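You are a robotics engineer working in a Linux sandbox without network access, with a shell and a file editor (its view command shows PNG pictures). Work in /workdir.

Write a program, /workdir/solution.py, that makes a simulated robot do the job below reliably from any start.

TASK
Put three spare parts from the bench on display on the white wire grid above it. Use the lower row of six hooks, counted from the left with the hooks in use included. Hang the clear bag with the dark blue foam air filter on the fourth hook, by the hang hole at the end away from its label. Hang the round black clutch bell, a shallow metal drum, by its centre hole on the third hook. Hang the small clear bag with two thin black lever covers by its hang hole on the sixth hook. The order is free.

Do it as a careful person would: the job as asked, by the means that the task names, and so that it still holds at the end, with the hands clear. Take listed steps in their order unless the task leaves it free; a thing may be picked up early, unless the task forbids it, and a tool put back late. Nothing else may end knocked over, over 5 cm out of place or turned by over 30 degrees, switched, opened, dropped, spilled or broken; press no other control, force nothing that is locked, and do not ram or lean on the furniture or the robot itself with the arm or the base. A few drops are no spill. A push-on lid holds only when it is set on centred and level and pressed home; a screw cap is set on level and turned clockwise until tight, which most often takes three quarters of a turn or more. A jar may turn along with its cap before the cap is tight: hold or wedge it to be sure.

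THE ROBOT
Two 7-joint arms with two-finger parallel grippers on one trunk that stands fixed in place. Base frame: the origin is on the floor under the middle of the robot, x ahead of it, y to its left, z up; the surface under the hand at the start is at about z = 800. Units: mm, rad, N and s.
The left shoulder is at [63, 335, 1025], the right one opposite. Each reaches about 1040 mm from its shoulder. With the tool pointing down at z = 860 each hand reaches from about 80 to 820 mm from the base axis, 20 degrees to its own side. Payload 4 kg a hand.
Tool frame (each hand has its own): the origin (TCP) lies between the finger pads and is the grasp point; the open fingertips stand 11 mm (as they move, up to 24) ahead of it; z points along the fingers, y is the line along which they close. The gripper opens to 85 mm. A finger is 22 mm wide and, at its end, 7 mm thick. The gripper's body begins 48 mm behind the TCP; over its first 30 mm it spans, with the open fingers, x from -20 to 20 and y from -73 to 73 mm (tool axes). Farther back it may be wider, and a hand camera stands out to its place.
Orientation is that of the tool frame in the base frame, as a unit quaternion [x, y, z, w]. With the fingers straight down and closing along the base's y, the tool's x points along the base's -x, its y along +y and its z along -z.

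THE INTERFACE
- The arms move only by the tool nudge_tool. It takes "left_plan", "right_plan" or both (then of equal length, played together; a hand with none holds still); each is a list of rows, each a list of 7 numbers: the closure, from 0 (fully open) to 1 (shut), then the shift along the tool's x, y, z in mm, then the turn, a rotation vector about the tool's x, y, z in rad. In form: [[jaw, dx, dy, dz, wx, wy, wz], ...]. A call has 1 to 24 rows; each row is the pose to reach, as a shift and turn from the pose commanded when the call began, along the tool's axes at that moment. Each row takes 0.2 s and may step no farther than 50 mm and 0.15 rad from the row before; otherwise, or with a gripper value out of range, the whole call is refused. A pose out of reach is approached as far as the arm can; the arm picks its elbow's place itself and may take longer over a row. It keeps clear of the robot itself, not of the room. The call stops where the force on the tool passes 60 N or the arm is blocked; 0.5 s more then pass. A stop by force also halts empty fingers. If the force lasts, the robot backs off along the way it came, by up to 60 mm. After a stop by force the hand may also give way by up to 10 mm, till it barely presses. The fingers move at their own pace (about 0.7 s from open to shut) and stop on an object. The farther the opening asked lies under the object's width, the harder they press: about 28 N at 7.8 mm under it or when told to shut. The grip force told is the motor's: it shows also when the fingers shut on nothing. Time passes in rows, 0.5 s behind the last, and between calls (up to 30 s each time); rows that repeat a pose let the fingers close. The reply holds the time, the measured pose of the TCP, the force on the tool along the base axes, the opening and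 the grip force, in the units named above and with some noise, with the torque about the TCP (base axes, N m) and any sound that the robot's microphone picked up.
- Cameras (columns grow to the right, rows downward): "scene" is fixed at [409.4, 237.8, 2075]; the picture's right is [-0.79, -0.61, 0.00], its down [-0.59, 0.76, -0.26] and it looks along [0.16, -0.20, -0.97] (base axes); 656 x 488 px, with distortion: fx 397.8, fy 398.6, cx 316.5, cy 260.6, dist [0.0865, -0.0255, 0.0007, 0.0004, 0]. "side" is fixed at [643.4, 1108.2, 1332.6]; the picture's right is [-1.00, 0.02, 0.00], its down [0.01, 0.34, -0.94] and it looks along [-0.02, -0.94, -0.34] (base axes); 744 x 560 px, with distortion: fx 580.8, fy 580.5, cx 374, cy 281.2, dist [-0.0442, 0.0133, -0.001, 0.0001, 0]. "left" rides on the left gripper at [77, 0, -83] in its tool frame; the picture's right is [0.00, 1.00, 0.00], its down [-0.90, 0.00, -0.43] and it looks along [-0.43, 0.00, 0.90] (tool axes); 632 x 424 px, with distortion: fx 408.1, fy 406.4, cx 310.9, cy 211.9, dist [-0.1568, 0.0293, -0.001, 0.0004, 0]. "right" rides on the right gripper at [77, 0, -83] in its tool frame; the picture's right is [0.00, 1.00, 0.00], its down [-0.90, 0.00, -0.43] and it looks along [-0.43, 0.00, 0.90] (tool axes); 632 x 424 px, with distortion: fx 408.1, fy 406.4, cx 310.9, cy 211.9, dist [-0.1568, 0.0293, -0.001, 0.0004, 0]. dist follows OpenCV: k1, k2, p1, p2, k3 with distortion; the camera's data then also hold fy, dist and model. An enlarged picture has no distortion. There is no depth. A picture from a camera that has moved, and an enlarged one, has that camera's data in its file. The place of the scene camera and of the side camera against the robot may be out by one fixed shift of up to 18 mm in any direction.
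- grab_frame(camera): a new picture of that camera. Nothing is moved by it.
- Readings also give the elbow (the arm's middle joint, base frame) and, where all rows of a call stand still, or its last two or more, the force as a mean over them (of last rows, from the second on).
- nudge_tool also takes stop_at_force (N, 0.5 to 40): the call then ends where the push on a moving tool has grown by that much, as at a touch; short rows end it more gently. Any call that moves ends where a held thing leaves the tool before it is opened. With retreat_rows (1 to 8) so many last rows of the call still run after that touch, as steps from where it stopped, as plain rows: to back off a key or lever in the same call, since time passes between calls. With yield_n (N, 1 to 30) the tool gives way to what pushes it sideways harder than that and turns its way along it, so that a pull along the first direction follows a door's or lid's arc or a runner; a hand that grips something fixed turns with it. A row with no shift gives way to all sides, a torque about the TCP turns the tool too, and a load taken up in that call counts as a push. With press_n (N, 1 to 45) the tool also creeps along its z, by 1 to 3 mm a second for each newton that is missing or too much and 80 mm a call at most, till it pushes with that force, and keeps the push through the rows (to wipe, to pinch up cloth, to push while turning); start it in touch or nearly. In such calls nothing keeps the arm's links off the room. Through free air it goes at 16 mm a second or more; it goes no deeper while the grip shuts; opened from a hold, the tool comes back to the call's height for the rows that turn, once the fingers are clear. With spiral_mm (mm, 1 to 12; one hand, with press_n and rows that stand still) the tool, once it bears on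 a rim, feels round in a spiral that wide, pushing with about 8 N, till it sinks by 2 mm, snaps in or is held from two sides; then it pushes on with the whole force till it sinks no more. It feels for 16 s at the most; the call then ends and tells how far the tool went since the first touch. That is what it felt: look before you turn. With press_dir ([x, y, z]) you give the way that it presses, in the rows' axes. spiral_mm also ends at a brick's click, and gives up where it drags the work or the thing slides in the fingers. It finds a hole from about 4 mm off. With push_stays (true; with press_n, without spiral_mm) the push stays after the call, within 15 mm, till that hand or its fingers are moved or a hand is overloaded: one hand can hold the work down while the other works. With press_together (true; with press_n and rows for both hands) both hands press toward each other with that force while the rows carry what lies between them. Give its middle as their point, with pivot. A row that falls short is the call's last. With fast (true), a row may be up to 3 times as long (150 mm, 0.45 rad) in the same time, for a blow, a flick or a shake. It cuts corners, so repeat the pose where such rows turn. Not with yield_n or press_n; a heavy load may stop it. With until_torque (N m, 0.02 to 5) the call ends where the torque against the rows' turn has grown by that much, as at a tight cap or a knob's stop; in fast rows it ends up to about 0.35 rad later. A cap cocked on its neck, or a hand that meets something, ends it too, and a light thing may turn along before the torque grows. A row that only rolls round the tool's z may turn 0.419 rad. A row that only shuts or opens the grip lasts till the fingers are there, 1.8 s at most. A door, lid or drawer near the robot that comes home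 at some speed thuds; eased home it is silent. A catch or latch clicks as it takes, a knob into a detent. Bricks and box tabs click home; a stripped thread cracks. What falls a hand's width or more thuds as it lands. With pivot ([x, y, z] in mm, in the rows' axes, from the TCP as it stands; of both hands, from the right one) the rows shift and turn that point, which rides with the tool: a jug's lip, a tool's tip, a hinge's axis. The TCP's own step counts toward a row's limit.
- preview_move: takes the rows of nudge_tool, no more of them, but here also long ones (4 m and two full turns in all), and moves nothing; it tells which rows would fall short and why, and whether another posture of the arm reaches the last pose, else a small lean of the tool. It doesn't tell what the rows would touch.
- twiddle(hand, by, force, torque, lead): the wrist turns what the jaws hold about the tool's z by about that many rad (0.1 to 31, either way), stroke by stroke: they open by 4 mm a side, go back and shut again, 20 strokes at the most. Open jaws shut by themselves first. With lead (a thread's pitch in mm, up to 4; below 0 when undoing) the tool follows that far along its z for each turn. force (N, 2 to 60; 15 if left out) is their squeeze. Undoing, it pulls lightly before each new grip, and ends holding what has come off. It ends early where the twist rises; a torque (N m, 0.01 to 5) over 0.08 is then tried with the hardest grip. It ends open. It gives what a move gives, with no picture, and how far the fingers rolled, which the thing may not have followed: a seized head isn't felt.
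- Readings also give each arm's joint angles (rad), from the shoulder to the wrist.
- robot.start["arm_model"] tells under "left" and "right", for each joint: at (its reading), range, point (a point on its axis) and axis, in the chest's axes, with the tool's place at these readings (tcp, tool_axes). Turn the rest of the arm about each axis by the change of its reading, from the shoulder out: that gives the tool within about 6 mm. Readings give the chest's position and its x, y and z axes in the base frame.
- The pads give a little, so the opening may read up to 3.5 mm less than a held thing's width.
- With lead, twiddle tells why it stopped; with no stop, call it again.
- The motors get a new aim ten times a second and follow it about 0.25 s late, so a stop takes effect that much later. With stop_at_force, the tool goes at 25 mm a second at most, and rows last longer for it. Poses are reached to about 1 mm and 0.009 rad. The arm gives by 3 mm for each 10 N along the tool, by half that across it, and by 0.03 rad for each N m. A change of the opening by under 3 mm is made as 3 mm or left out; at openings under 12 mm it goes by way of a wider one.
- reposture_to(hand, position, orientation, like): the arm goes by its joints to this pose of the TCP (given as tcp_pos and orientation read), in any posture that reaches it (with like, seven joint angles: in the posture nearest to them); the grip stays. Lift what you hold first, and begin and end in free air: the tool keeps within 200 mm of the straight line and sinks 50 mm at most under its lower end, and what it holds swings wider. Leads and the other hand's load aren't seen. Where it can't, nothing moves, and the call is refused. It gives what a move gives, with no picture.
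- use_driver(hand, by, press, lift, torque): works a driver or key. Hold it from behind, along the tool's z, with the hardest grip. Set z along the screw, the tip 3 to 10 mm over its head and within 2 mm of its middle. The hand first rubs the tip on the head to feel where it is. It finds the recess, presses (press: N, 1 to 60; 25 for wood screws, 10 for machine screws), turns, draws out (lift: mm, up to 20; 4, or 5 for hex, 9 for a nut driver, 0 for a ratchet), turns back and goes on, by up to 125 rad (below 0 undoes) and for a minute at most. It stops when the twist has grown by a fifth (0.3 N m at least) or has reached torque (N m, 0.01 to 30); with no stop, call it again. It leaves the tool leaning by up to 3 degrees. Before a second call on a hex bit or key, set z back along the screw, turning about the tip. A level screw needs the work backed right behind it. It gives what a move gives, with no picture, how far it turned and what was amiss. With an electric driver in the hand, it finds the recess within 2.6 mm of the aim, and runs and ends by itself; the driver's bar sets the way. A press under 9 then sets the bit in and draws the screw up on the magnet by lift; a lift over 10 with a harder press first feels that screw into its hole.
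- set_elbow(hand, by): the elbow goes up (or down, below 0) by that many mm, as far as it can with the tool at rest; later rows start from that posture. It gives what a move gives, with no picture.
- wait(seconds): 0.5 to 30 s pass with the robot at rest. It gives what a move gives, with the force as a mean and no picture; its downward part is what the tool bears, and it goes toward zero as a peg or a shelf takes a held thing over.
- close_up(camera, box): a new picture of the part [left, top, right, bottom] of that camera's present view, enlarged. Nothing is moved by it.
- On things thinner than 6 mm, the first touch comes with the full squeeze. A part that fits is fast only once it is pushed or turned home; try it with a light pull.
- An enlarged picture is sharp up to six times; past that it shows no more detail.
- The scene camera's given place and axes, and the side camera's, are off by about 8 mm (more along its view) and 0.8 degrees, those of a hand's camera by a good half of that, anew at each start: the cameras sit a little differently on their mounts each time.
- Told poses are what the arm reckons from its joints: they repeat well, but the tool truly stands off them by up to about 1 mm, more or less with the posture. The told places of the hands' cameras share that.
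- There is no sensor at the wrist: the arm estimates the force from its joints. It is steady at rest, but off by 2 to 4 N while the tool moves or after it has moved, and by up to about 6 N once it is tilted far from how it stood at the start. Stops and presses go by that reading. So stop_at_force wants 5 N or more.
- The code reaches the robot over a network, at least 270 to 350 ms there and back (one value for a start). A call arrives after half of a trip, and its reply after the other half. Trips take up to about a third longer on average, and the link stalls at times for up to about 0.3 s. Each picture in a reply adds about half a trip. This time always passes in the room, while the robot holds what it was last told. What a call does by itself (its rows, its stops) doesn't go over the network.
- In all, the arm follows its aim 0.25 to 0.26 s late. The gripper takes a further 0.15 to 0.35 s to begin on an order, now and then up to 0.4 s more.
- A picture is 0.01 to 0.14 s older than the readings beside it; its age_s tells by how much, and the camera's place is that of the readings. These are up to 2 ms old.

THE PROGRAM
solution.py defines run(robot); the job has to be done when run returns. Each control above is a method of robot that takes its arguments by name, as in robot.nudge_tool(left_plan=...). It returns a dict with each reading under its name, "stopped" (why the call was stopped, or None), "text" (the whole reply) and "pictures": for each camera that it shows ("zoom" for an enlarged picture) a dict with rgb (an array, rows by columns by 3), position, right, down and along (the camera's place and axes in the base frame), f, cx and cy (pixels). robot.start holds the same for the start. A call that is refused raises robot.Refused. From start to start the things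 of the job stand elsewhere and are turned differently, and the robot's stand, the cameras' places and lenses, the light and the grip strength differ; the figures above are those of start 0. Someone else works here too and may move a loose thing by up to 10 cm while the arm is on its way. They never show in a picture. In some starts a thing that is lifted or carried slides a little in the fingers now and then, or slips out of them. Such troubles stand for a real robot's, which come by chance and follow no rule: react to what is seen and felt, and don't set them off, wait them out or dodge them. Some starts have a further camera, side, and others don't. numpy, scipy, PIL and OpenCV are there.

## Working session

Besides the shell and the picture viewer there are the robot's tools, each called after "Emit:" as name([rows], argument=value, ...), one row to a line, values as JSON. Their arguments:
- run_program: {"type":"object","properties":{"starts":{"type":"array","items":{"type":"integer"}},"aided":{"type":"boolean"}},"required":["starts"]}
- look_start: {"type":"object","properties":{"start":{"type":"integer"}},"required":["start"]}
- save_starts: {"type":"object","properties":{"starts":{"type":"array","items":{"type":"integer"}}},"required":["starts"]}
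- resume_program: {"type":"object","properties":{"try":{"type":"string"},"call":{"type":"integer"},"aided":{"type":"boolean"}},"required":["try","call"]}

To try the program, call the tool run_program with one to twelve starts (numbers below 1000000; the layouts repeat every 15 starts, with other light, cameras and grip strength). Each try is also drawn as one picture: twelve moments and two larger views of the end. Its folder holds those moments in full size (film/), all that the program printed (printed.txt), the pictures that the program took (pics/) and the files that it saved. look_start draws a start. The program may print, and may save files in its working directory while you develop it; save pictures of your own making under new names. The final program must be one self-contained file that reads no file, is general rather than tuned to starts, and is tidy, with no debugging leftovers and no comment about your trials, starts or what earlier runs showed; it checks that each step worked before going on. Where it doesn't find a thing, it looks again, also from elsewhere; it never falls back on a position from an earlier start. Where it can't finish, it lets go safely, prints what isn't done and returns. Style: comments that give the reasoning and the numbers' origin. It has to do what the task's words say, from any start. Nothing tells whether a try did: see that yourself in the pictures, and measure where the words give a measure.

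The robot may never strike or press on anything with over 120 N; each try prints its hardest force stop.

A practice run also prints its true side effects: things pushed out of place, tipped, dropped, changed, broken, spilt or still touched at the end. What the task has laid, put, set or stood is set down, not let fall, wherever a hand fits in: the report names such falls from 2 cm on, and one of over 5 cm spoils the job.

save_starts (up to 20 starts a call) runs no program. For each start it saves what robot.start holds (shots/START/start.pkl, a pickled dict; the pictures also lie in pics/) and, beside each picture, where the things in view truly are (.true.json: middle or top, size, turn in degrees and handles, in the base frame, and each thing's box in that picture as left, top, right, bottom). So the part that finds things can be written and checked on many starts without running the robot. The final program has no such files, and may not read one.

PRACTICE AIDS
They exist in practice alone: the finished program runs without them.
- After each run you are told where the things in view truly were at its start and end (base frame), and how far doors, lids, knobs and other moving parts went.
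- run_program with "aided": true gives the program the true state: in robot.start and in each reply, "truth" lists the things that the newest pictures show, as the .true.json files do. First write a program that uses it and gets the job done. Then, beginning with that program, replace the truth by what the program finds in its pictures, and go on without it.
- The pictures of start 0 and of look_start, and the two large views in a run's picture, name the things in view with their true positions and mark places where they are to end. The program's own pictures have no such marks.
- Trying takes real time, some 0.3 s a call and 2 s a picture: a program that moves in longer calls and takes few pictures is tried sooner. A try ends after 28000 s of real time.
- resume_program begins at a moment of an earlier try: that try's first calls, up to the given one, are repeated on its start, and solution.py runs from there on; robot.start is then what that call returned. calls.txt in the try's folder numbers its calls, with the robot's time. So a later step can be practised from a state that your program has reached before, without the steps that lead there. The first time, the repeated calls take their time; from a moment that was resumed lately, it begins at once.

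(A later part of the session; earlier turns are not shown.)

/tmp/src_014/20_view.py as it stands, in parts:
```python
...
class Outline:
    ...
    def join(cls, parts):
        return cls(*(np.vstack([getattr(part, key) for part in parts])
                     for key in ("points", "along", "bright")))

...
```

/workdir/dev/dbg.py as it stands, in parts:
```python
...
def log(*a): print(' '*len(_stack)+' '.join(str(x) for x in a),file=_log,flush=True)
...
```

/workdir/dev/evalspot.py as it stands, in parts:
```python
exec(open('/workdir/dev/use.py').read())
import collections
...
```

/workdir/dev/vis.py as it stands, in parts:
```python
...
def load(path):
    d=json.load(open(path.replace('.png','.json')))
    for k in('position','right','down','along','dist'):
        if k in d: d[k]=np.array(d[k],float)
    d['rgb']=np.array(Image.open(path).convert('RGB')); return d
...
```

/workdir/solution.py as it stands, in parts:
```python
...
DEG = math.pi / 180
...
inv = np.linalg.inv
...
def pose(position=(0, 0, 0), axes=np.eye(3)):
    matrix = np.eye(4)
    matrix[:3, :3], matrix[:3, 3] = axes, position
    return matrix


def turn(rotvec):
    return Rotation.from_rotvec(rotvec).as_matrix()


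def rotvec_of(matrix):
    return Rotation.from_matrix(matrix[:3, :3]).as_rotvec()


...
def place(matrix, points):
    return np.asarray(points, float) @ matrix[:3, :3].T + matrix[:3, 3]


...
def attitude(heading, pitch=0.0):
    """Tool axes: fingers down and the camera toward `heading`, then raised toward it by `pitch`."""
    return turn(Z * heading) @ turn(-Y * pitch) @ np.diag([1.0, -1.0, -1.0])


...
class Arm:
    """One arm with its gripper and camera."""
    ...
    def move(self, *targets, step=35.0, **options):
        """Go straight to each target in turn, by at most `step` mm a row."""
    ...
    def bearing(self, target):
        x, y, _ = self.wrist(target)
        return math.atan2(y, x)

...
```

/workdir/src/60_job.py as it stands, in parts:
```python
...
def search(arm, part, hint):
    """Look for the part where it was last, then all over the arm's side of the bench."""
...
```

```bash
cd /workdir && grep -h -B1 "left the tool" runs/01[2345]_*/log.txt | grep -v "^--" | cut -c1-190 | grep "left the tool\|^ *\. .*the held" | head -40; echo; grep -H "left the tool" runs/01[2345]_*/log.txt | sed 's/.*runs\///; s/\/log.txt://' | awk '{print $1,$5}' | tr '\n' ';'
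```

```text
  . l t 115.3 [ 740.7   73.2 1154.2] e [-129.8  229.3 -234.1] F [-0.1, -0.7, -0.9] w 45.2 q -0.17 0.53 -0.34 1.66 0.33 0.71 -0.35 stopped (left hand): the held thing left the tool; the comma
  . l t 239.5 [331.3 458.  903. ] e [-0.1  0.4 -8.2] F [-0.8, 0.0, -1.1] w 0.0 q -0.67 0.22 -0.26 2.19 0.08 0.74 0.35 stopped in row 4 (left hand): the held thing left the tool; the commande
  . l t 192.7 [401.8 407.2 902.7] e [ 0.1  0.2 -0.2] F [1.9, -1.7, -1.7] w 0.0 q -0.42 0.31 -0.25 2.03 0.10 0.81 0.11 stopped in row 4 (left hand): the held thing left the tool; the commande
  . r t 312.2 [ 741.3 -273.9 1155.2] e [-169.5  180.6 -222. ] F [0.1, 1.6, -1.2] w 10.4 q 0.25 0.53 -0.45 1.70 0.73 0.72 -1.09 stopped (right hand): the held thing left the tool; the command
  . r t 340.1 [ 741.3 -273.9 1155.2] e [-149.2  124.4 -253.1] F [2.3, 0.3, 0.1] w 20.0 q 0.49 0.68 0.26 1.36 -0.15 1.06 -0.36 stopped (right hand): the held thing left the tool; the commande
  . r t 368.1 [ 741.3 -273.9 1155.2] e [-123.1    5.3 -253.9] F [1.1, -0.6, -0.1] w 17.6 q 0.11 0.58 -0.08 1.60 0.22 0.74 -0.54 stopped (right hand): the held thing left the tool; the comman
  . r t 397.1 [ 741.3 -273.9 1155.2] e [-118.   -65.8 -256.2] F [1.0, -0.7, -0.4] w 23.6 q -0.01 0.59 -0.04 1.56 0.15 0.78 -0.44 stopped (right hand): the held thing left the tool; the comma
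  . l t 125.9 [492.3 311.5 896.2] e [-0.5 -0.6 -0.6] F [-0.3, 1.4, -0.1] w 36.3 q 0.04 0.46 -0.01 1.78 0.01 0.89 -0.07 stopped in row 4 (left hand): the held thing left the tool; the command
  . r t 290.3 [ 750.5 -175.8 1151.8] e [-271.4  114.5 -260.6] F [2.5, 1.9, -2.4] w 0.0 q 0.64 0.66 -0.01 1.45 0.15 1.14 -2.29 stopped (right hand): the held thing left the tool; the commande
  . l t 119.0 [558.6 359.5 895.5] e [ 0.   0.5 -0.7] F [-0.9, -0.9, 0.2] w 28.1 q -0.06 0.59 0.00 1.55 -0.00 1.00 0.06 stopped in row 4 (left hand): the held thing left the tool; the command
  . l t 143.5 [569.  358.1 895.8] e [ 0.7 -0.4  0.3] F [-0.5, -0.8, -0.5] w 69.1 q -0.06 0.61 -0.01 1.51 0.00 1.02 0.06 stopped in row 4 (left hand): the held thing left the tool; the comman
  . l t 219.4 [300.7 363.3 902.9] e [ 0.2  0.4 -7.5] F [0.2, 1.8, 0.0] w 0.0 q -0.66 0.12 -0.57 2.33 0.11 0.71 0.02 stopped in row 4 (left hand): the held thing left the tool; the commanded 
  . l t 246.3 [ 750.6  175.3 1151.8] e [-300.8  126.8 -165.7] F [-2.6, -0.3, -0.8] w 0.0 q -0.54 -0.01 -0.63 2.21 0.09 0.44 -0.17 stopped in row 6 (left hand): the held thing left the tool; 
  . l t 271.7 [412.1 320.5 903.2] e [-0.2  0.2 -9. ] F [-1.2, 0.9, -0.1] w 0.0 q -0.21 0.33 -0.30 2.04 0.14 0.79 -0.17 stopped in row 4 (left hand): the held thing left the tool; the command
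  . l t 295.5 [412.8 319.  903.1] e [ 0.7 -0.3  0.4] F [1.8, 0.4, 0.3] w 0.0 q -0.21 0.31 -0.30 2.02 0.12 0.82 -0.15 stopped in row 4 (left hand): the held thing left the tool; the commanded
  . l t 212.6 [328.  458.4 902.8] e [-0.5 -0.1 -3.2] F [0.9, -0.8, -0.6] w 0.0 q -0.67 0.20 -0.25 2.19 0.07 0.75 0.37 stopped in row 4 (left hand): the held thing left the tool; the commande
  . l t 240.5 [ 750.8  225.4 1151.7] e [-164.1   89.3  -95.6] F [1.9, 0.7, 1.0] w 0.0 q 0.44 0.09 0.42 2.19 0.15 -0.07 -0.20 stopped in row 10 (left hand): the held thing left the tool; the 
  . l t 134.8 [ 801.6  124.6 1151.3] e [-144.9  299.9 -266.5] F [-0.2, 0.1, 2.6] w 39.6 q -0.26 0.65 -0.21 1.57 0.33 0.62 -0.44 stopped (left hand): the held thing left the tool; the command
  . l t 215.7 [ 750.8  224.1 1151.7] e [-164.    92.3  -97.1] F [0.9, 1.7, -1.2] w 0.0 q 0.30 0.09 0.28 2.18 0.09 -0.05 -0.12 stopped in row 10 (left hand): the held thing left the tool; the

012_start0 115.3;012_start0 239.5;013_start2 192.7;013_start3 312.2;013_start3 340.1;013_start3 368.1;013_start3 397.1;013_start7 125.9;014_start23 290.3;014_start27 119.0;014_start27 143.5;014_start3 219.4;014_start3 246.3;014_start3 271.7;014_start3 295.5;015_start105 212.6;015_start105 240.5;015_start107 134.8;015_start112 215.7;
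```

```bash
cd /workdir && cat dev/use.py | head -40; sed -n 111,116p runs/015_start105/calls.txt; grep -n "reposture" runs/015_start112/calls.txt | awk '$2>205 && $2<220'; python3 - <<'E'
exec(open('/workdir/dev/use.py').read())
import glob
ims=[]
for n in ('v037','v047','v048','v054'):
    f=glob.glob(f'/workdir/runs/015_start105/{n}*.pkl')[0]
    import pickle
    d=pickle.load(open(f,'rb')); im=cv2.imdecode(d['picture']['png'],1); cv2.putText(im,f.split('/')[-1]+' t=%.0f'%d['read']['t'],(5,20),0,0.6,(0,0,255),2); ims.append(im)
cv2.imwrite('/tmp/a.png',np.vstack([np.hstack(ims[:2]),np.hstack(ims[2:])]))
E
```

```text
import glob, os, sys, time
exec(''.join(open(f).read() for f in sorted(glob.glob('/workdir/src/[1-4]*.py'))))
sys.path.insert(0,"/workdir/dev")
from vis import load, pk, montage, save, stretch
import pickle, json
np.set_printoptions(linewidth=200,suppress=True,precision=2)
def toolpose(r,h): return pose(r[h+'_tcp_pos'],Rotation.from_quat(r[h+'_orientation']).as_matrix())
NOM=pose([76.6,0,-83.1],Rotation.from_matrix(np.array([[0,1,0],[-.9037,0,-.4282],[-.4282,0,.9037]]).T).as_matrix())
_c={}
def mount(run,h):
    if (run,h) not in _c:
        ps=[p for p in pk(f'{run}/x*.pkl') if 'dist' in p and np.linalg.norm(p['position']-p['read'][h+'_tcp_pos'])<135 and p['rgb'].shape[0]==424]
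        ms=np.array([inv(toolpose(p['read'],h))@told_pose(p) for p in ps])
        told=pose(np.median(ms[:,:3,3],0),Rotation.from_matrix(ms[:,:3,:3]).mean().as_matrix())
        _c[run,h]=told,calibrate(load(f'{run}/pics/000_{h}.png'),told)[0]
    return _c[run,h]
def views(run,name,h):
    out=[]; told,true=mount(run,h)
    for p in pk(f'{run}/x*_{name}.pkl'):
        v=View(p,told_pose(p)@inv(told)@true); v.tool=told_pose(p)@inv(told); v.read=p['read']; v.opening=p['read'][h+'_width']; out.append(v)
    return out
def u8(a): return np.clip(a,0,255).astype(np.uint8)
def tpose(t): return pose(t['centre'],turn(Z*(t['yaw']+90)*DEG))
def tr(r,name): return [x for x in r['truth'] if x['name'].startswith(name)][0]
def dots(v,pts,S=2,col=(255,0,0),im=None,r=1):
    if im is None: im=cv2.resize(u8(v.rgb),None,fx=S,fy=S,interpolation=cv2.INTER_CUBIC)
    for u in np.reshape(pts,(-1,2)): cv2.circle(im,tuple(int(k) for k in (u+.5)*S),r,col,-1)
    return im
def vs(pattern):
    out=[]
    for f in sorted(glob.glob('/workdir/runs/'+pattern+'.pkl')):
        d=pickle.load(open(f,'rb'))
        if 'png' in d['picture']: d['picture']['rgb']=cv2.imdecode(d['picture']['png'],1)[...,::-1]
        v=View(d['picture'],d['camera']); v.tool=d['tool']; v.opening=d['opening']; v.read=d['read']; v.file=f[14:]; out.append(v)
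    return out
def in_tool(v):
    w=View(v.picture,inv(v.tool)@v.camera); w.tool=np.eye(4); w.opening=v.opening; w.file=v.file; w.read=v.read; return w
111 232.6 s nudge_tool
112 234.7 s nudge_tool
113 236.3 s nudge_tool
114 240.5 s nudge_tool
115 240.8 s grab_frame
116 242.3 s nudge_toolTraceback (most recent call last):
  File "<stdin>", line 8, in <module>
    return _nx.concatenate(arrs, 1, dtype=dtype, casting=casting)
           ~~~~~~~~~~~~~~~^^^^^^^^^^^^^^^^^^^^^^^^^^^^^^^^^^^^^^^
ValueError: all the input array dimensions except for the concatenation axis must match exactly, but along dimension 0, the array at index 0 has size 421 and the array at index 1 has size 424
```

View /tmp/a.png

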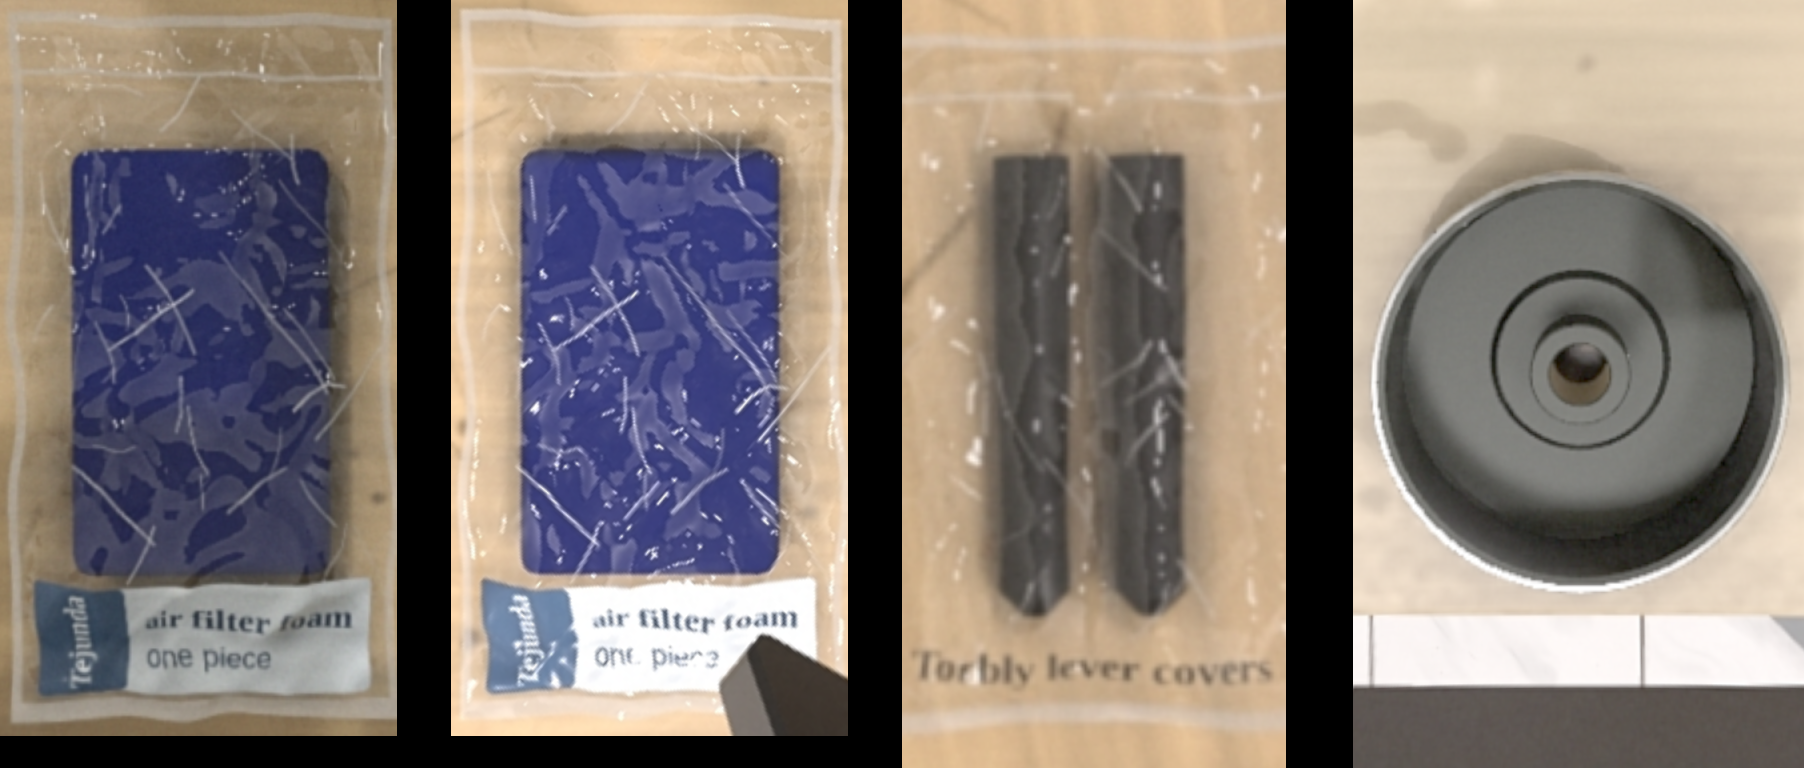

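```bash
cd /workdir && python3 - <<'E'
exec(open('/workdir/dev/use.py').read())
import glob,pickle
ims=[]
for n in ('v034','v047','v048','v054'):
    f=glob.glob(f'/workdir/runs/015_start105/{n}*.pkl')[0]
    d=pickle.load(open(f,'rb')); im=cv2.resize(cv2.imdecode(d['picture']['png'],1),(632,424)); cv2.putText(im,f.split('/')[-1]+' t=%.0f'%d['read']['t'],(5,20),0,0.6,(0,0,255),2); ims.append(im)
cv2.imwrite('/tmp/b1.png',np.vstack([np.hstack(ims[:2]),np.hstack(ims[2:])]))
E
ls runs/015_start105/v03[0-9]* | tr '\n' ' '; echo; grep -ci "refus" runs/015_*/calls.txt; sed -n 95,103p runs/015_start112/calls.txt
```

```text
runs/015_start105/v030_Bell_measure_hook.pkl runs/015_start105/v031_Bell_measure_hook.pkl runs/015_start105/v032_Bell_measure_hook.pkl runs/015_start105/v033_Bell_spot.pkl runs/015_start105/v034_Bell_spot.pkl runs/015_start105/v035_Bell_spot.pkl runs/015_start105/v036_Bell_spot.pkl runs/015_start105/v037_Bell_spot.pkl runs/015_start105/v038_Bell_still_there.pkl runs/015_start105/v039_Bell_still_there.pkl 
runs/015_start105/calls.txt:0
runs/015_start106/calls.txt:0
runs/015_start107/calls.txt:0
runs/015_start108/calls.txt:0
runs/015_start109/calls.txt:0
runs/015_start110/calls.txt:0
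runs/015_start111/calls.txt:0
runs/015_start112/calls.txt:0
runs/015_start113/calls.txt:0
runs/015_start114/calls.txt:0
runs/015_start115/calls.txt:0
runs/015_start116/calls.txt:0
95 211.9 s nudge_tool
96 215.7 s nudge_tool
97 216.1 s grab_frame
98 217.5 s nudge_tool
99 219.8 s nudge_tool
100 221.6 s nudge_tool
101 226.6 s reposture_to
102 226.9 s grab_frame
103 227.6 s close_up
```

View /tmp/b1.png

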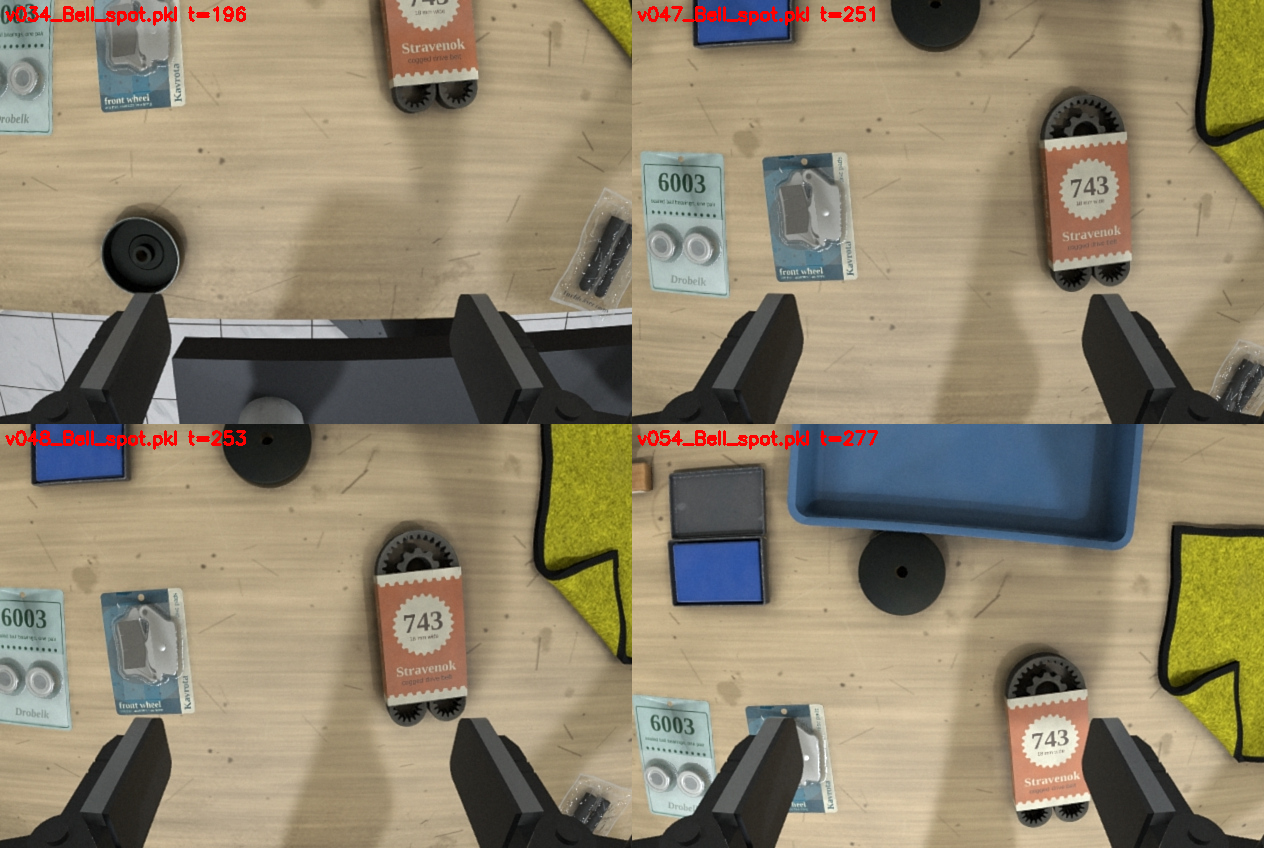

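```bash
cd /workdir && cat > dev/exp3.py <<'E'
def run(robot):
    arm=Arm(robot,'left'); arm.closure=1.0
    def rep(tag):
        r=robot.grab_frame(camera='left')
        t=[x for x in r['truth'] if x['name'].startswith('clutch')]
        print(tag,r['t'] if 't' in r else '',np.round(arm.pose[:3,3]),'w',arm.opening,[ (np.round(place(inv(arm.pose),x['centre']),1),x.get('tilt')) for x in t], 'pitch %.0f'%(math.degrees(math.acos(-arm.pose[2,2]))))
    rep('lifted')
    target=pose([750.8,225.4,1151.7],attitude(0,87*DEG)); start=arm.aim; spin=rotvec_of(inv(start)@target)
    for s in np.arange(1,16,2)/15:
        st=arm.move(pose(start[:3,3]+(target[:3,3]-start[:3,3])*s,start[:3,:3]@turn(spin*s)))
        rep(f'{s:.2f} {st}')
        if arm.opening<5: break
E
cat src/*.py dev/exp3.py > solution.py
```

```text
(no output)
```

Emit:
resume_program(try="015_start105", call=113, aided=true)

```text
start 105: the program crashed; ended at 237 s after 0 calls; force stops 0; side effects: clutch bell is still touched; picture: runs/016_start105/film.png
truly, at the start (base frame, mm): air filter pack middle [546.0, 310.0, 808.0], turned -90.0 degrees; fourth lower bench hook top [980.0, 75.0, 1130.0], turned -90.0 degrees; clutch bell middle [331.0, 458.0, 812.0], turned 50.0 degrees; third lower bench hook top [980.0, 225.0, 1130.0], turned -90.0 degrees; lever cover pack middle [322.0, -79.0, 808.0], turned -111.0 degrees; sixth lower bench hook top [980.0, -225.0, 1130.0], turned -90.0 degrees
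truly, at the end (base frame, mm): air filter pack middle [964.0, 75.0, 1027.0], turned -90.0 degrees; fourth lower bench hook top [980.0, 75.0, 1130.0], turned -90.0 degrees; clutch bell middle [329.0, 459.0, 887.0], turned 47.0 degrees; third lower bench hook top [980.0, 225.0, 1130.0], turned -90.0 degrees; lever cover pack middle [322.0, -79.0, 808.0], turned -111.0 degrees; sixth lower bench hook top [980.0, -225.0, 1130.0], turned -90.0 degrees; front brake pad pack middle [557.0, 457.0, 805.0], turned -87.0 degrees; bearing pack middle [549.0, 609.0, 806.0], turned -93.0 degrees; brakes drawer middle [443.0, 631.0, 679.0], slid to 0.0 (shut 0.0, open 330.0); indicator bulb middle [650.0, -476.0, 832.0], turned -180.0 degrees; indicator bulb middle [650.0, -511.0, 832.0], turned -180.0 degrees; blackened bulb middle [650.0, -546.0, 832.0], turned -180.0 degrees; stock slip pad middle [525.0, 780.0, 804.0], turned -87.0 degrees; plugs drawer middle [443.0, 150.0, 679.0], slid to 0.0 (shut 0.0, open 330.0); bulb rack middle [650.0, -530.0, 812.0], turned 180.0 degrees; 743 drive belt pack middle [587.0, 161.0, 811.0], turned -83.0 degrees
truly, parts that move: degreaser spray bottle trigger turns from 0 (shut) to 20 (open) degrees: -0 at the start, -0 to -0 on the way, -0 at the end; tester power switch turns from -12 (shut) to 12 (open) degrees: -12 at the start, -12 to -12 on the way, -12 at the end; test button slides from 0 (shut) to 4 (open) mm: -0 at the start, -0 to -0 on the way, -0 at the end; plugs drawer slides from 0 (shut) to 330 (open) mm: 0 at the start, 0 to 0 on the way, 0 at the end; brakes drawer slides from 0 (shut) to 330 (open) mm: 0 at the start, 0 to 0 on the way, 0 at the end
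Traceback (most recent call last):
  File "solution.py", line 1108, in run
    arm=Arm(robot,'left'); arm.closure=1.0
  File "solution.py", line 669, in __init__
    self.first_picture = robot.start["pictures"][side]
                         ~~~~~~~~~~~~~~~~~~~~~~~^^^^^^
KeyError: 'left'
```

Emit:
resume_program(try="015_start112", call=95, aided=true)

```text
start 112: the program crashed; ended at 212 s after 0 calls; force stops 0; side effects: clutch bell is still touched; picture: runs/017_start112/film.png
truly, at the start (base frame, mm): air filter pack middle [532.0, 310.0, 808.0], turned -90.0 degrees; fourth lower bench hook top [980.0, 75.0, 1130.0], turned -90.0 degrees; clutch bell middle [340.0, 463.0, 812.0], turned 45.0 degrees; third lower bench hook top [980.0, 225.0, 1130.0], turned -90.0 degrees; lever cover pack middle [350.0, -64.0, 808.0], turned -52.0 degrees; sixth lower bench hook top [980.0, -225.0, 1130.0], turned -90.0 degrees
truly, at the end (base frame, mm): air filter pack middle [964.0, 75.0, 1027.0], turned -90.0 degrees; fourth lower bench hook top [980.0, 75.0, 1130.0], turned -90.0 degrees; clutch bell middle [339.0, 462.0, 880.0], turned 45.0 degrees; third lower bench hook top [980.0, 225.0, 1130.0], turned -90.0 degrees; lever cover pack middle [350.0, -64.0, 808.0], turned -52.0 degrees; sixth lower bench hook top [980.0, -225.0, 1130.0], turned -90.0 degrees; front brake pad pack middle [543.0, 456.0, 805.0], turned -87.0 degrees; bearing pack middle [535.0, 609.0, 806.0], turned -93.0 degrees; brakes drawer middle [443.0, 631.0, 679.0], slid to 0.0 (shut 0.0, open 330.0); stock slip pad middle [511.0, 780.0, 804.0], turned -87.0 degrees; indicator bulb middle [650.0, -476.0, 832.0], turned 180.0 degrees; indicator bulb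 middle [650.0, -511.0, 832.0], turned 180.0 degrees; blackened bulb middle [650.0, -546.0, 832.0], turned 180.0 degrees; 743 drive belt pack middle [573.0, 161.0, 811.0], turned -83.0 degrees; plugs drawer middle [443.0, 150.0, 679.0], slid to 0.0 (shut 0.0, open 330.0); bulb rack middle [650.0, -530.0, 812.0], turned 180.0 degrees
truly, parts that move: degreaser spray bottle trigger turns from 0 (shut) to 20 (open) degrees: -0 at the start, -0 to -0 on the way, -0 at the end; tester power switch turns from -12 (shut) to 12 (open) degrees: -12 at the start, -12 to -12 on the way, -12 at the end; test button slides from 0 (shut) to 4 (open) mm: -0 at the start, -0 to -0 on the way, -0 at the end; plugs drawer slides from 0 (shut) to 330 (open) mm: 0 at the start, 0 to 0 on the way, 0 at the end; brakes drawer slides from 0 (shut) to 330 (open) mm: 0 at the start, 0 to 0 on the way, 0 at the end
Traceback (most recent call last):
  File "solution.py", line 1108, in run
    arm=Arm(robot,'left'); arm.closure=1.0
  File "solution.py", line 669, in __init__
    self.first_picture = robot.start["pictures"][side]
                         ~~~~~~~~~~~~~~~~~~~~~~~^^^^^^
KeyError: 'left'
```

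```bash
cd /workdir && sed -i "s|    arm=Arm(robot,'left'); arm.closure=1.0|    robot.start['pictures']=robot.grab_frame(camera='left')['pictures']; arm=Arm(robot,'left'); arm.closure=1.0|" dev/exp3.py && cat src/*.py dev/exp3.py > solution.py
```

```text
(no output)
```

Emit:
resume_program(try="015_start105", call=113, aided=true)

```text
start 105: the program ran to its end; ended at 254 s after 18 calls; force stops 0; side effects: clutch bell is still touched; picture: runs/018_start105/film.png
truly, at the start (base frame, mm): air filter pack middle [546.0, 310.0, 808.0], turned -90.0 degrees; fourth lower bench hook top [980.0, 75.0, 1130.0], turned -90.0 degrees; clutch bell middle [331.0, 458.0, 812.0], turned 50.0 degrees; third lower bench hook top [980.0, 225.0, 1130.0], turned -90.0 degrees; lever cover pack middle [322.0, -79.0, 808.0], turned -111.0 degrees; sixth lower bench hook top [980.0, -225.0, 1130.0], turned -90.0 degrees
truly, at the end (base frame, mm): air filter pack middle [964.0, 75.0, 1027.0], turned -90.0 degrees; fourth lower bench hook top [980.0, 75.0, 1130.0], turned -90.0 degrees; clutch bell middle [767.0, 225.0, 1154.0], turned 87.0 degrees; third lower bench hook top [980.0, 225.0, 1130.0], turned -90.0 degrees; lever cover pack middle [322.0, -79.0, 808.0], turned -111.0 degrees; sixth lower bench hook top [980.0, -225.0, 1130.0], turned -90.0 degrees; rear brake pad pack middle [969.0, 377.0, 1063.0], turned -87.0 degrees; 842 drive belt pack middle [980.0, 75.0, 1341.0], turned -90.0 degrees; front brake pad pack middle [969.0, 377.0, 1363.0], turned -88.0 degrees; stock tray middle [840.0, 270.0, 822.0], turned -179.0 degrees; front brake pad pack middle [1000.0, 377.0, 1363.0], turned -92.0 degrees; indicator bulb middle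 [650.0, -476.0, 832.0], turned -180.0 degrees; indicator bulb middle [650.0, -511.0, 832.0], turned -180.0 degrees; blackened bulb middle [650.0, -546.0, 832.0], turned -180.0 degrees; 743 drive belt pack middle [587.0, 161.0, 811.0], turned -83.0 degrees; bearing pack middle [967.0, 524.0, 1049.0], turned -92.0 degrees
lifted  [325. 458. 903.] w 21.3 [(array([ 3.6, -0.5, 16.1]), 0)] pitch 0
0.07 None  [354. 442. 920.] w 21.3 [(array([ 3.5, -1.1, 16. ]), 6)] pitch 6
0.20 None  [410. 411. 953.] w 21.3 [(array([ 4.2, -1.1, 16. ]), 18)] pitch 17
0.33 None  [467. 381. 986.] w 21.3 [(array([ 5.2, -0. , 16.1]), 29)] pitch 29
0.47 None  [ 524.  350. 1019.] w 21.3 [(array([ 3.8, -0.2, 16.1]), 41)] pitch 40
0.60 None  [ 580.  318. 1052.] w 21.3 [(array([ 4.4,  0.3, 16.8]), 53)] pitch 52
0.73 None  [ 638.  288. 1085.] w 21.3 [(array([ 3.9,  1.2, 16.3]), 64)] pitch 64
0.87 None  [ 694.  256. 1118.] w 21.3 [(array([ 4.4,  0.5, 16.6]), 76)] pitch 75
1.00 None  [ 751.  224. 1152.] w 21.3 [(array([ 3.4, -0.7, 15.9]), 87)] pitch 87
```

Emit:
resume_program(try="015_start112", call=95, aided=true)

```text
start 112: the program ran to its end; ended at 230 s after 18 calls; force stops 0; side effects: clutch bell is still touched; picture: runs/019_start112/film.png
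truly, at the start (base frame, mm): air filter pack middle [532.0, 310.0, 808.0], turned -90.0 degrees; fourth lower bench hook top [980.0, 75.0, 1130.0], turned -90.0 degrees; clutch bell middle [340.0, 463.0, 812.0], turned 45.0 degrees; third lower bench hook top [980.0, 225.0, 1130.0], turned -90.0 degrees; lever cover pack middle [350.0, -64.0, 808.0], turned -52.0 degrees; sixth lower bench hook top [980.0, -225.0, 1130.0], turned -90.0 degrees
truly, at the end (base frame, mm): air filter pack middle [964.0, 75.0, 1027.0], turned -90.0 degrees; fourth lower bench hook top [980.0, 75.0, 1130.0], turned -90.0 degrees; clutch bell middle [766.0, 226.0, 1155.0], turned 87.0 degrees; third lower bench hook top [980.0, 225.0, 1130.0], turned -90.0 degrees; lever cover pack middle [350.0, -64.0, 808.0], turned -52.0 degrees; sixth lower bench hook top [980.0, -225.0, 1130.0], turned -90.0 degrees; rear brake pad pack middle [970.0, 377.0, 1063.0], turned -87.0 degrees; 842 drive belt pack middle [980.0, 75.0, 1341.0], turned -90.0 degrees; front brake pad pack middle [970.0, 377.0, 1363.0], turned -88.0 degrees; stock tray middle [826.0, 270.0, 822.0], turned -179.0 degrees; front brake pad pack middle [1000.0, 377.0, 1363.0], turned -92.0 degrees; indicator bulb middle [650.0, -476.0, 832.0], turned 180.0 degrees; indicator bulb middle [650.0, -511.0, 832.0], turned 180.0 degrees; blackened bulb middle [650.0, -546.0, 832.0], turned 180.0 degrees; bearing pack middle [968.0, 524.0, 1049.0], turned -92.0 degrees; 790 drive belt pack middle [975.0, -75.0, 1048.0], turned -90.0 degrees
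lifted  [336. 462. 903.] w 21.1 [(array([ 3.5,  0.5, 15.7]), 0)] pitch 0
0.07 None  [364. 446. 920.] w 21.1 [(array([ 3.6,  0.2, 16. ]), 6)] pitch 6
0.20 None  [419. 414. 952.] w 21.1 [(array([ 4.8, -0.8, 16.3]), 18)] pitch 17
0.33 None  [474. 383. 986.] w 21.1 [(array([ 3.5,  0.3, 15.4]), 29)] pitch 29
0.47 None  [ 530.  352. 1019.] w 21.1 [(array([ 3.9, -0.3, 15.7]), 41)] pitch 41
0.60 None  [ 585.  321. 1052.] w 21.1 [(array([ 3.3,  1.6, 15.9]), 52)] pitch 52
0.73 None  [ 640.  289. 1085.] w 21.1 [(array([ 3.3,  0.7, 16.5]), 64)] pitch 64
0.87 None  [ 695.  256. 1119.] w 21.1 [(array([ 3.3, -0.7, 16.3]), 75)] pitch 75
1.00 None  [ 750.  226. 1152.] w 21.1 [(array([ 3.9, -0.2, 15.9]), 87)] pitch 87
```

```bash
cd /workdir && cat > dev/exp3.py <<'E'
def run(robot):
    robot.start['pictures']=robot.grab_frame(camera='left')['pictures']; arm=Arm(robot,'left'); arm.closure=1.0
    def rep(tag):
        r=robot.grab_frame(camera='left')
        t=[x for x in r['truth'] if x['name'].startswith('clutch')]
        print(tag,np.round(arm.pose[:3,3]),'w',arm.opening,[ (np.round(place(inv(arm.pose),x['centre']),1),x.get('tilt')) for x in t], 'pitch %.0f'%(math.degrees(math.acos(-arm.pose[2,2]))))
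    rep('lifted')
    target=pose([750.8,225.4,1151.7],attitude(0,87*DEG)); start=arm.aim
    try:
        robot.reposture_to(hand='left',position=target[:3,3].tolist(),like=[-arm.bearing(target)-0.6,0.7,-1.0,1.7,1.9,0.9,-1.4],orientation=Rotation.from_matrix(target[:3,:3]).as_quat().tolist())
    except robot.Refused as e: print('refused',e)
    for k in range(3):
        st=arm.move(target); rep(f'there {st}')
        if arm.opening<5: break
        st=arm.move(start); rep(f'back {st}')
        if arm.opening<5: break
E
cat src/*.py dev/exp3.py > solution.py
```

```text
(no output)
```

Emit:
resume_program(try="015_start105", call=113, aided=true)

```text
start 105: the program ran to its end; ended at 271 s after 15 calls; force stops 0; side effects: clutch bell is still touched; picture: runs/020_start105/film.png
truly, at the start (base frame, mm): air filter pack middle [546.0, 310.0, 808.0], turned -90.0 degrees; fourth lower bench hook top [980.0, 75.0, 1130.0], turned -90.0 degrees; clutch bell middle [331.0, 458.0, 812.0], turned 50.0 degrees; third lower bench hook top [980.0, 225.0, 1130.0], turned -90.0 degrees; lever cover pack middle [322.0, -79.0, 808.0], turned -111.0 degrees; sixth lower bench hook top [980.0, -225.0, 1130.0], turned -90.0 degrees
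truly, at the end (base frame, mm): air filter pack middle [964.0, 75.0, 1027.0], turned -90.0 degrees; fourth lower bench hook top [980.0, 75.0, 1130.0], turned -90.0 degrees; clutch bell middle [323.0, 458.0, 882.0], turned 45.0 degrees; third lower bench hook top [980.0, 225.0, 1130.0], turned -90.0 degrees; lever cover pack middle [322.0, -79.0, 808.0], turned -111.0 degrees; sixth lower bench hook top [980.0, -225.0, 1130.0], turned -90.0 degrees; front brake pad pack middle [557.0, 457.0, 805.0], turned -87.0 degrees; bearing pack middle [549.0, 609.0, 806.0], turned -93.0 degrees; indicator bulb middle [650.0, -476.0, 832.0], turned -180.0 degrees; indicator bulb middle [650.0, -511.0, 832.0], turned -180.0 degrees; blackened bulb middle [650.0, -546.0, 832.0], turned -180.0 degrees; stock slip pad middle [525.0, 780.0, 804.0], turned -87.0 degrees; bulb rack middle [650.0, -530.0, 812.0], turned 180.0 degrees; 743 drive belt pack middle [587.0, 161.0, 811.0], turned -83.0 degrees
lifted [325. 458. 903.] w 21.3 [(array([ 3.6, -0.5, 16.1]), 0)] pitch 0
refused it found no way there; nothing moved
there None [ 752.  225. 1152.] w 21.3 [(array([ 3. , -0.4, 15.4]), 87)] pitch 87
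back None [325. 458. 904.] w 21.3 [(array([ 0.3,  0.1, 21.6]), 0)] pitch 0
there None [ 751.  226. 1152.] w 21.3 [(array([ 0.2,  0.4, 20.4]), 86)] pitch 87
back None [325. 459. 903.] w 21.3 [(array([ 0.9,  0. , 20.7]), 1)] pitch 0
there None [ 751.  225. 1151.] w 21.3 [(array([ 0.2, -0.1, 20.4]), 87)] pitch 87
back None [325. 459. 902.] w 21.3 [(array([-2.1,  0.5, 20.3]), 2)] pitch 0
```

```bash
cd /workdir && python3 - <<'E'
import glob,re
for d in sorted(glob.glob('runs/01[45]_*'),key=lambda s:(s[5:8],int(s.split('start')[1]))):
    calls={l.split()[1]:l.split()[3] for l in open(d+'/calls.txt') if len(l.split())>3 and l.split()[1][0].isdigit()}
    L=open(d+'/log.txt').read().split('\n'); out=[]
    for i,l in enumerate(L):
        if l.startswith(' = pick'):
            m=re.search(r't (\S+) \[(.*?)\].* q ((?:\S+ ){7})',L[i+1]); p=re.search(r't (\S+) \[(.*?)\].* q ((?:\S+ ){7})',L[i-1])
            q=m[3].split(); q0=p[3].split()
            out.append(f"{calls.get(m[1],'?')[:3]} {[round(float(x)) for x in p[2].split()[:2]]} q5 {q[4]} q6 {q[5]} dt {float(m[1])-float(p[1]):.1f}")
        if l.startswith(' = measure_hook'):
            m=re.search(r't (\S+) \[(.*?)\].* q ((?:\S+ ){7})',L[i-1]); q=m[3].split(); out.append(f'|| M {q[4]} {q[5]}:')
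    print(d[5:],' '.join(out))
E
```

```text
014_start3 || M 2.36 1.23: nud [596, 268] q5 -0.51 q6 -1.02 dt 5.8 || M 2.56 1.10: nud [300, 364] q5 0.09 q6 0.44 dt 2.2 nud [414, 315] q5 0.35 q6 -0.67 dt 5.2 || M 2.73 1.04: rep [383, 55] q5 2.73 q6 1.03 dt 8.9
014_start11 || M 2.41 1.19: rep [552, 310] q5 2.41 q6 1.20 dt 9.9 || M 2.65 1.12: nud [314, 320] q5 2.67 q6 0.94 dt 5.5 || M 2.64 1.16: rep [353, 116] q5 2.64 q6 1.17 dt 10.3
014_start12 || M 2.48 1.15: nud [560, 360] q5 -0.09 q6 -0.49 dt 4.7 || M 2.74 1.02: rep [375, 152] q5 2.72 q6 1.03 dt 9.0 || M 2.56 1.14: nud [436, -46] q5 -0.49 q6 -0.79 dt 4.6
014_start15 || M 2.42 1.20: rep [574, 310] q5 2.41 q6 1.20 dt 9.9 || M 2.65 1.11: nud [366, 365] q5 2.71 q6 0.88 dt 7.1 || M 2.65 1.16: rep [321, -78] q5 2.64 q6 1.16 dt 8.4
014_start17 || M 2.51 1.08: rep [653, 359] q5 2.51 q6 1.09 dt 11.0 || M 2.74 0.94: nud [398, 407] q5 -0.08 q6 -0.72 dt 4.9 || M 2.60 1.08: nud [370, 181] q5 -0.39 q6 -0.63 dt 4.6
014_start21 || M 2.39 1.14: rep [652, 259] q5 2.40 q6 1.15 dt 10.1 || M 2.58 1.06: rep [483, 42] q5 2.58 q6 1.06 dt 8.6 || M 2.73 0.96: nud [422, -134] q5 -0.71 q6 -0.74 dt 6.3
014_start22 || M 2.42 1.19: rep [560, 312] q5 2.43 q6 1.20 dt 9.9 || M 2.65 1.10: nud [336, 464] q5 -0.25 q6 -0.77 dt 4.9 || M 2.65 1.17: nud [350, -63] q5 0.23 q6 -0.73 dt 4.7
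014_start23 || M 2.48 1.15: nud [549, 360] q5 -0.06 q6 -0.49 dt 4.6 || M -0.11 -0.79: nud [309, 378] q5 0.16 q6 -0.79 dt 5.5 || M 2.56 1.14: rep [430, 44] q5 0.15 q6 1.14 dt 2.8 rep [474, -69] q5 2.57 q6 1.12 dt 8.4
014_start26 || M 2.41 1.20: rep [618, 299] q5 2.42 q6 1.20 dt 10.0 || M 2.64 1.09: nud [313, 319] q5 2.68 q6 0.93 dt 5.5 || M 2.65 1.18: rep [353, 116] q5 2.64 q6 1.17 dt 10.4
014_start27 || M 2.48 1.16: rep [590, 358] q5 2.48 q6 1.16 dt 10.2 || M 2.74 1.02: rep [375, 152] q5 2.73 q6 1.03 dt 9.2 || M 2.56 1.13: nud [436, -46] q5 -0.48 q6 -0.79 dt 4.5
015_start105 || M 2.41 1.19: rep [574, 310] q5 2.41 q6 1.20 dt 9.7 || M 2.63 1.13: nud [326, 458] q5 0.15 q6 -0.07 dt 4.2 || M 2.65 1.17: rep [322, -77] q5 2.65 q6 1.16 dt 8.3 || M 0.26 -0.74:
015_start106 || M 2.41 1.19: nud [526, 311] q5 0.14 q6 -0.36 dt 4.7 || M 2.64 1.11: nud [311, 276] q5 2.67 q6 0.93 dt 5.2 || M 2.65 1.17: rep [426, 18] q5 2.64 q6 1.16 dt 8.6
015_start107 || M 2.51 1.07: rep [703, 330] q5 0.33 q6 0.62 dt 4.2 rep [668, 422] q5 2.51 q6 1.08 dt 10.3 || M 2.73 0.94: nud [398, 406] q5 -0.07 q6 -0.71 dt 4.2 || M 2.59 1.08: nud [372, 182] q5 -0.38 q6 -0.64 dt 4.8
015_start108 || M 2.35 1.23: nud [505, 266] q5 -0.53 q6 -1.11 dt 6.7 || M 2.56 1.11: nud [301, 364] q5 2.55 q6 1.02 dt 5.7 || M 2.72 1.04: rep [382, 55] q5 2.72 q6 1.03 dt 9.0
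015_start109 || M 2.41 1.20: rep [545, 309] q5 2.41 q6 1.20 dt 10.7 || M 2.41 1.20: nud [544, 309] q5 0.09 q6 -0.37 dt 3.9 || M 0.36 -0.81: nud [290, 363] q5 2.66 q6 0.96 dt 6.2 || M 2.65 1.16: nud [383, -109] q5 -0.47 q6 -0.98 dt 4.7
015_start110 || M 2.42 1.19: rep [649, 331] q5 2.42 q6 1.20 dt 11.0 || M 2.64 1.12: nud [425, 430] q5 -0.15 q6 -0.73 dt 4.6 || M 2.64 1.16: nud [400, -109] q5 -0.46 q6 -0.94 dt 4.6
015_start111 || M 2.23 0.87: rep [652, 260] q5 2.40 q6 1.15 dt 10.1 || M 2.59 1.06: rep [484, 42] q5 2.59 q6 1.07 dt 8.5 || M 2.73 0.97: nud [422, -134] q5 -0.72 q6 -0.73 dt 7.0
015_start112 || M 2.42 1.19: rep [560, 310] q5 2.41 q6 1.21 dt 10.0 || M 2.64 1.10: nud [337, 462] q5 0.09 q6 -0.05 dt 3.8 nud [621, 372] q5 -0.31 q6 -0.79 dt 3.9 || M 2.65 1.17: nud [351, -64] q5 0.22 q6 -0.74 dt 5.0
015_start113 || M 2.47 1.14: nud [548, 360] q5 -0.06 q6 -0.49 dt 4.3 || M 2.73 1.02: nud [309, 379] q5 0.17 q6 -0.80 dt 5.8 || M 2.56 1.13: rep [429, 45] q5 2.56 q6 1.14 dt 8.9
015_start114 || M 2.36 1.23: rep [554, 260] q5 2.37 q6 1.23 dt 9.3 || M 2.56 1.10: rep [377, 31] q5 2.55 q6 1.12 dt 8.2 || M 2.72 1.04: rep [315, -174] q5 2.73 q6 1.02 dt 8.7
015_start115 || M 2.36 1.24: rep [549, 259] q5 2.36 q6 1.23 dt 10.3 || M 2.56 1.11: nud [326, 296] q5 2.55 q6 0.95 dt 5.1 || M 2.72 1.03: nud [297, -284] q5 -3.05 q6 0.79 dt 5.7
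015_start116 || M 2.42 1.20: rep [616, 306] q5 2.42 q6 1.20 dt 10.1 || M 2.63 1.11: nud [313, 319] q5 2.67 q6 0.93 dt 5.7 || M 2.65 1.16: rep [353, 116] q5 2.64 q6 1.16 dt 10.4
```

```bash
cd /workdir && python3 - <<'E'
import pickle,numpy as np
s=pickle.load(open('shots/0/start.pkl','rb'))
m=s['arm_model']['left']
print(type(m)); print(m)
E
grep -n -A12 "EXC see_in_hand" runs/015_start109/log.txt | head -3; grep -B14 "EXC see_in_hand" runs/015_start109/log.txt | cut -c1-200
```

```text
<class 'dict'>
{'at': [0.56235, -0.05271, 0.09774, 1.41808, 0.00576, 1.7764, 2.67943], 'range': [[-3.05433, 3.05433], [-2.19911, 2.19911], [-3.05433, 3.05433], [0.03491, 2.53073], [-3.05433, 3.05433], [-2.04204, 2.04204], [-3.05433, 3.05433]], 'point': [[60.0, 330.0, -128.4], [62.9, 334.5, 0.0], [56.9, 345.8, 210.1], [44.7, 346.1, 420.2], [224.3, 249.1, 462.7], [317.0, 202.6, 484.3], [316.9, 202.5, 316.8]], 'axis': [[0.0, 0.0, -1.0], [0.5332, 0.846, 0.0], [-0.0445, 0.0281, 0.9986], [0.4482, 0.8939, -0.0051], [0.8757, -0.4378, 0.2038], [0.4471, 0.8945, 0.0005], [-0.0001, 0.0006, -1.0]], 'slides': [False, False, False, False, False, False, False], 'tcp': [316.9, 202.6, 174.8], 'tool_axes': [[-1.0, 0.0014, 0.0001], [0.0014, 1.0, 0.0006], [-0.0001, 0.0006, -1.0]]}
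101:    EXC see_in_hand Trouble('it was not seen clearly in the hand')
102-   EXC thread Trouble('it was not seen clearly in the hand')
103-  EXC hang Trouble('it was not seen clearly in the hand')
  = see_in_hand [-28.2  -0.1  13.8] hole [70.3  0.3 14. ] turn [ 0.   0.2 -0.2] 
   . l t 134.4 [ 861.9   74.8 1076.1] e [-0.  -0.1  0. ] F [-4.2, -0.9, -3.7] w 80.1 q 0.08 0.96 -0.79 1.38 2.42 0.96 -2.04  
   . l t 135.7 [ 881.6   74.8 1072.6] e [-0.   0.5 -0.3] F [-4.0, -0.8, -2.5] w 80.1 q 0.08 1.00 -0.78 1.30 2.41 0.92 -2.01  
    pic v024_Filter_see_in_hand
    fit Filter [ 890.4   75.6 1042. ][  0.  -80.1  -0.3] share 0.83 moved [0. 0. 0.][ 0.  0. -0.]
    fit Filter [ 890.4   75.6 1042. ][  0.  -80.1  -0.3] share 0.83 moved [0.1 0.  0. ][ 0.  0. -0.]
   = see_in_hand [-28.2  -0.1  13.7] hole [70.3  0.3 14.1] turn [ 0.   0.2 -0.2] 
   . l t 140.2 [ 904.    74.8 1061.5] e [ 0.2  0.3 -0. ] F [-2.2, -0.9, -2.3] w 80.1 q 0.10 1.04 -0.76 1.22 2.42 0.88 -1.99  
    pic v025_Filter_see_in_hand
    fit Filter [ 913.1   75.2 1031.4][  0.  -80.1  -0.2] share 0.66 moved [ 0. -0. -0.][0. 0. 0.]
    fit Filter [ 913.1   75.2 1031.4][  0.  -80.1  -0.2] share 0.66 moved [ 0.2 -0.  -0. ][0. 0. 0.]
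    pic v026_Filter_see_in_hand
    fit Filter [ 913.1   75.2 1031.6][  0.  -80.1  -0.2] share 0.63 moved [ 0. -0. -0.][ 0. -0.  0.]
    fit Filter [ 913.1   75.2 1031.6][  0.  -80.1  -0.2] share 0.63 moved [ 0.1 -0.  -0. ][ 0. -0.  0.]
    EXC see_in_hand Trouble('it was not seen clearly in the hand')
```

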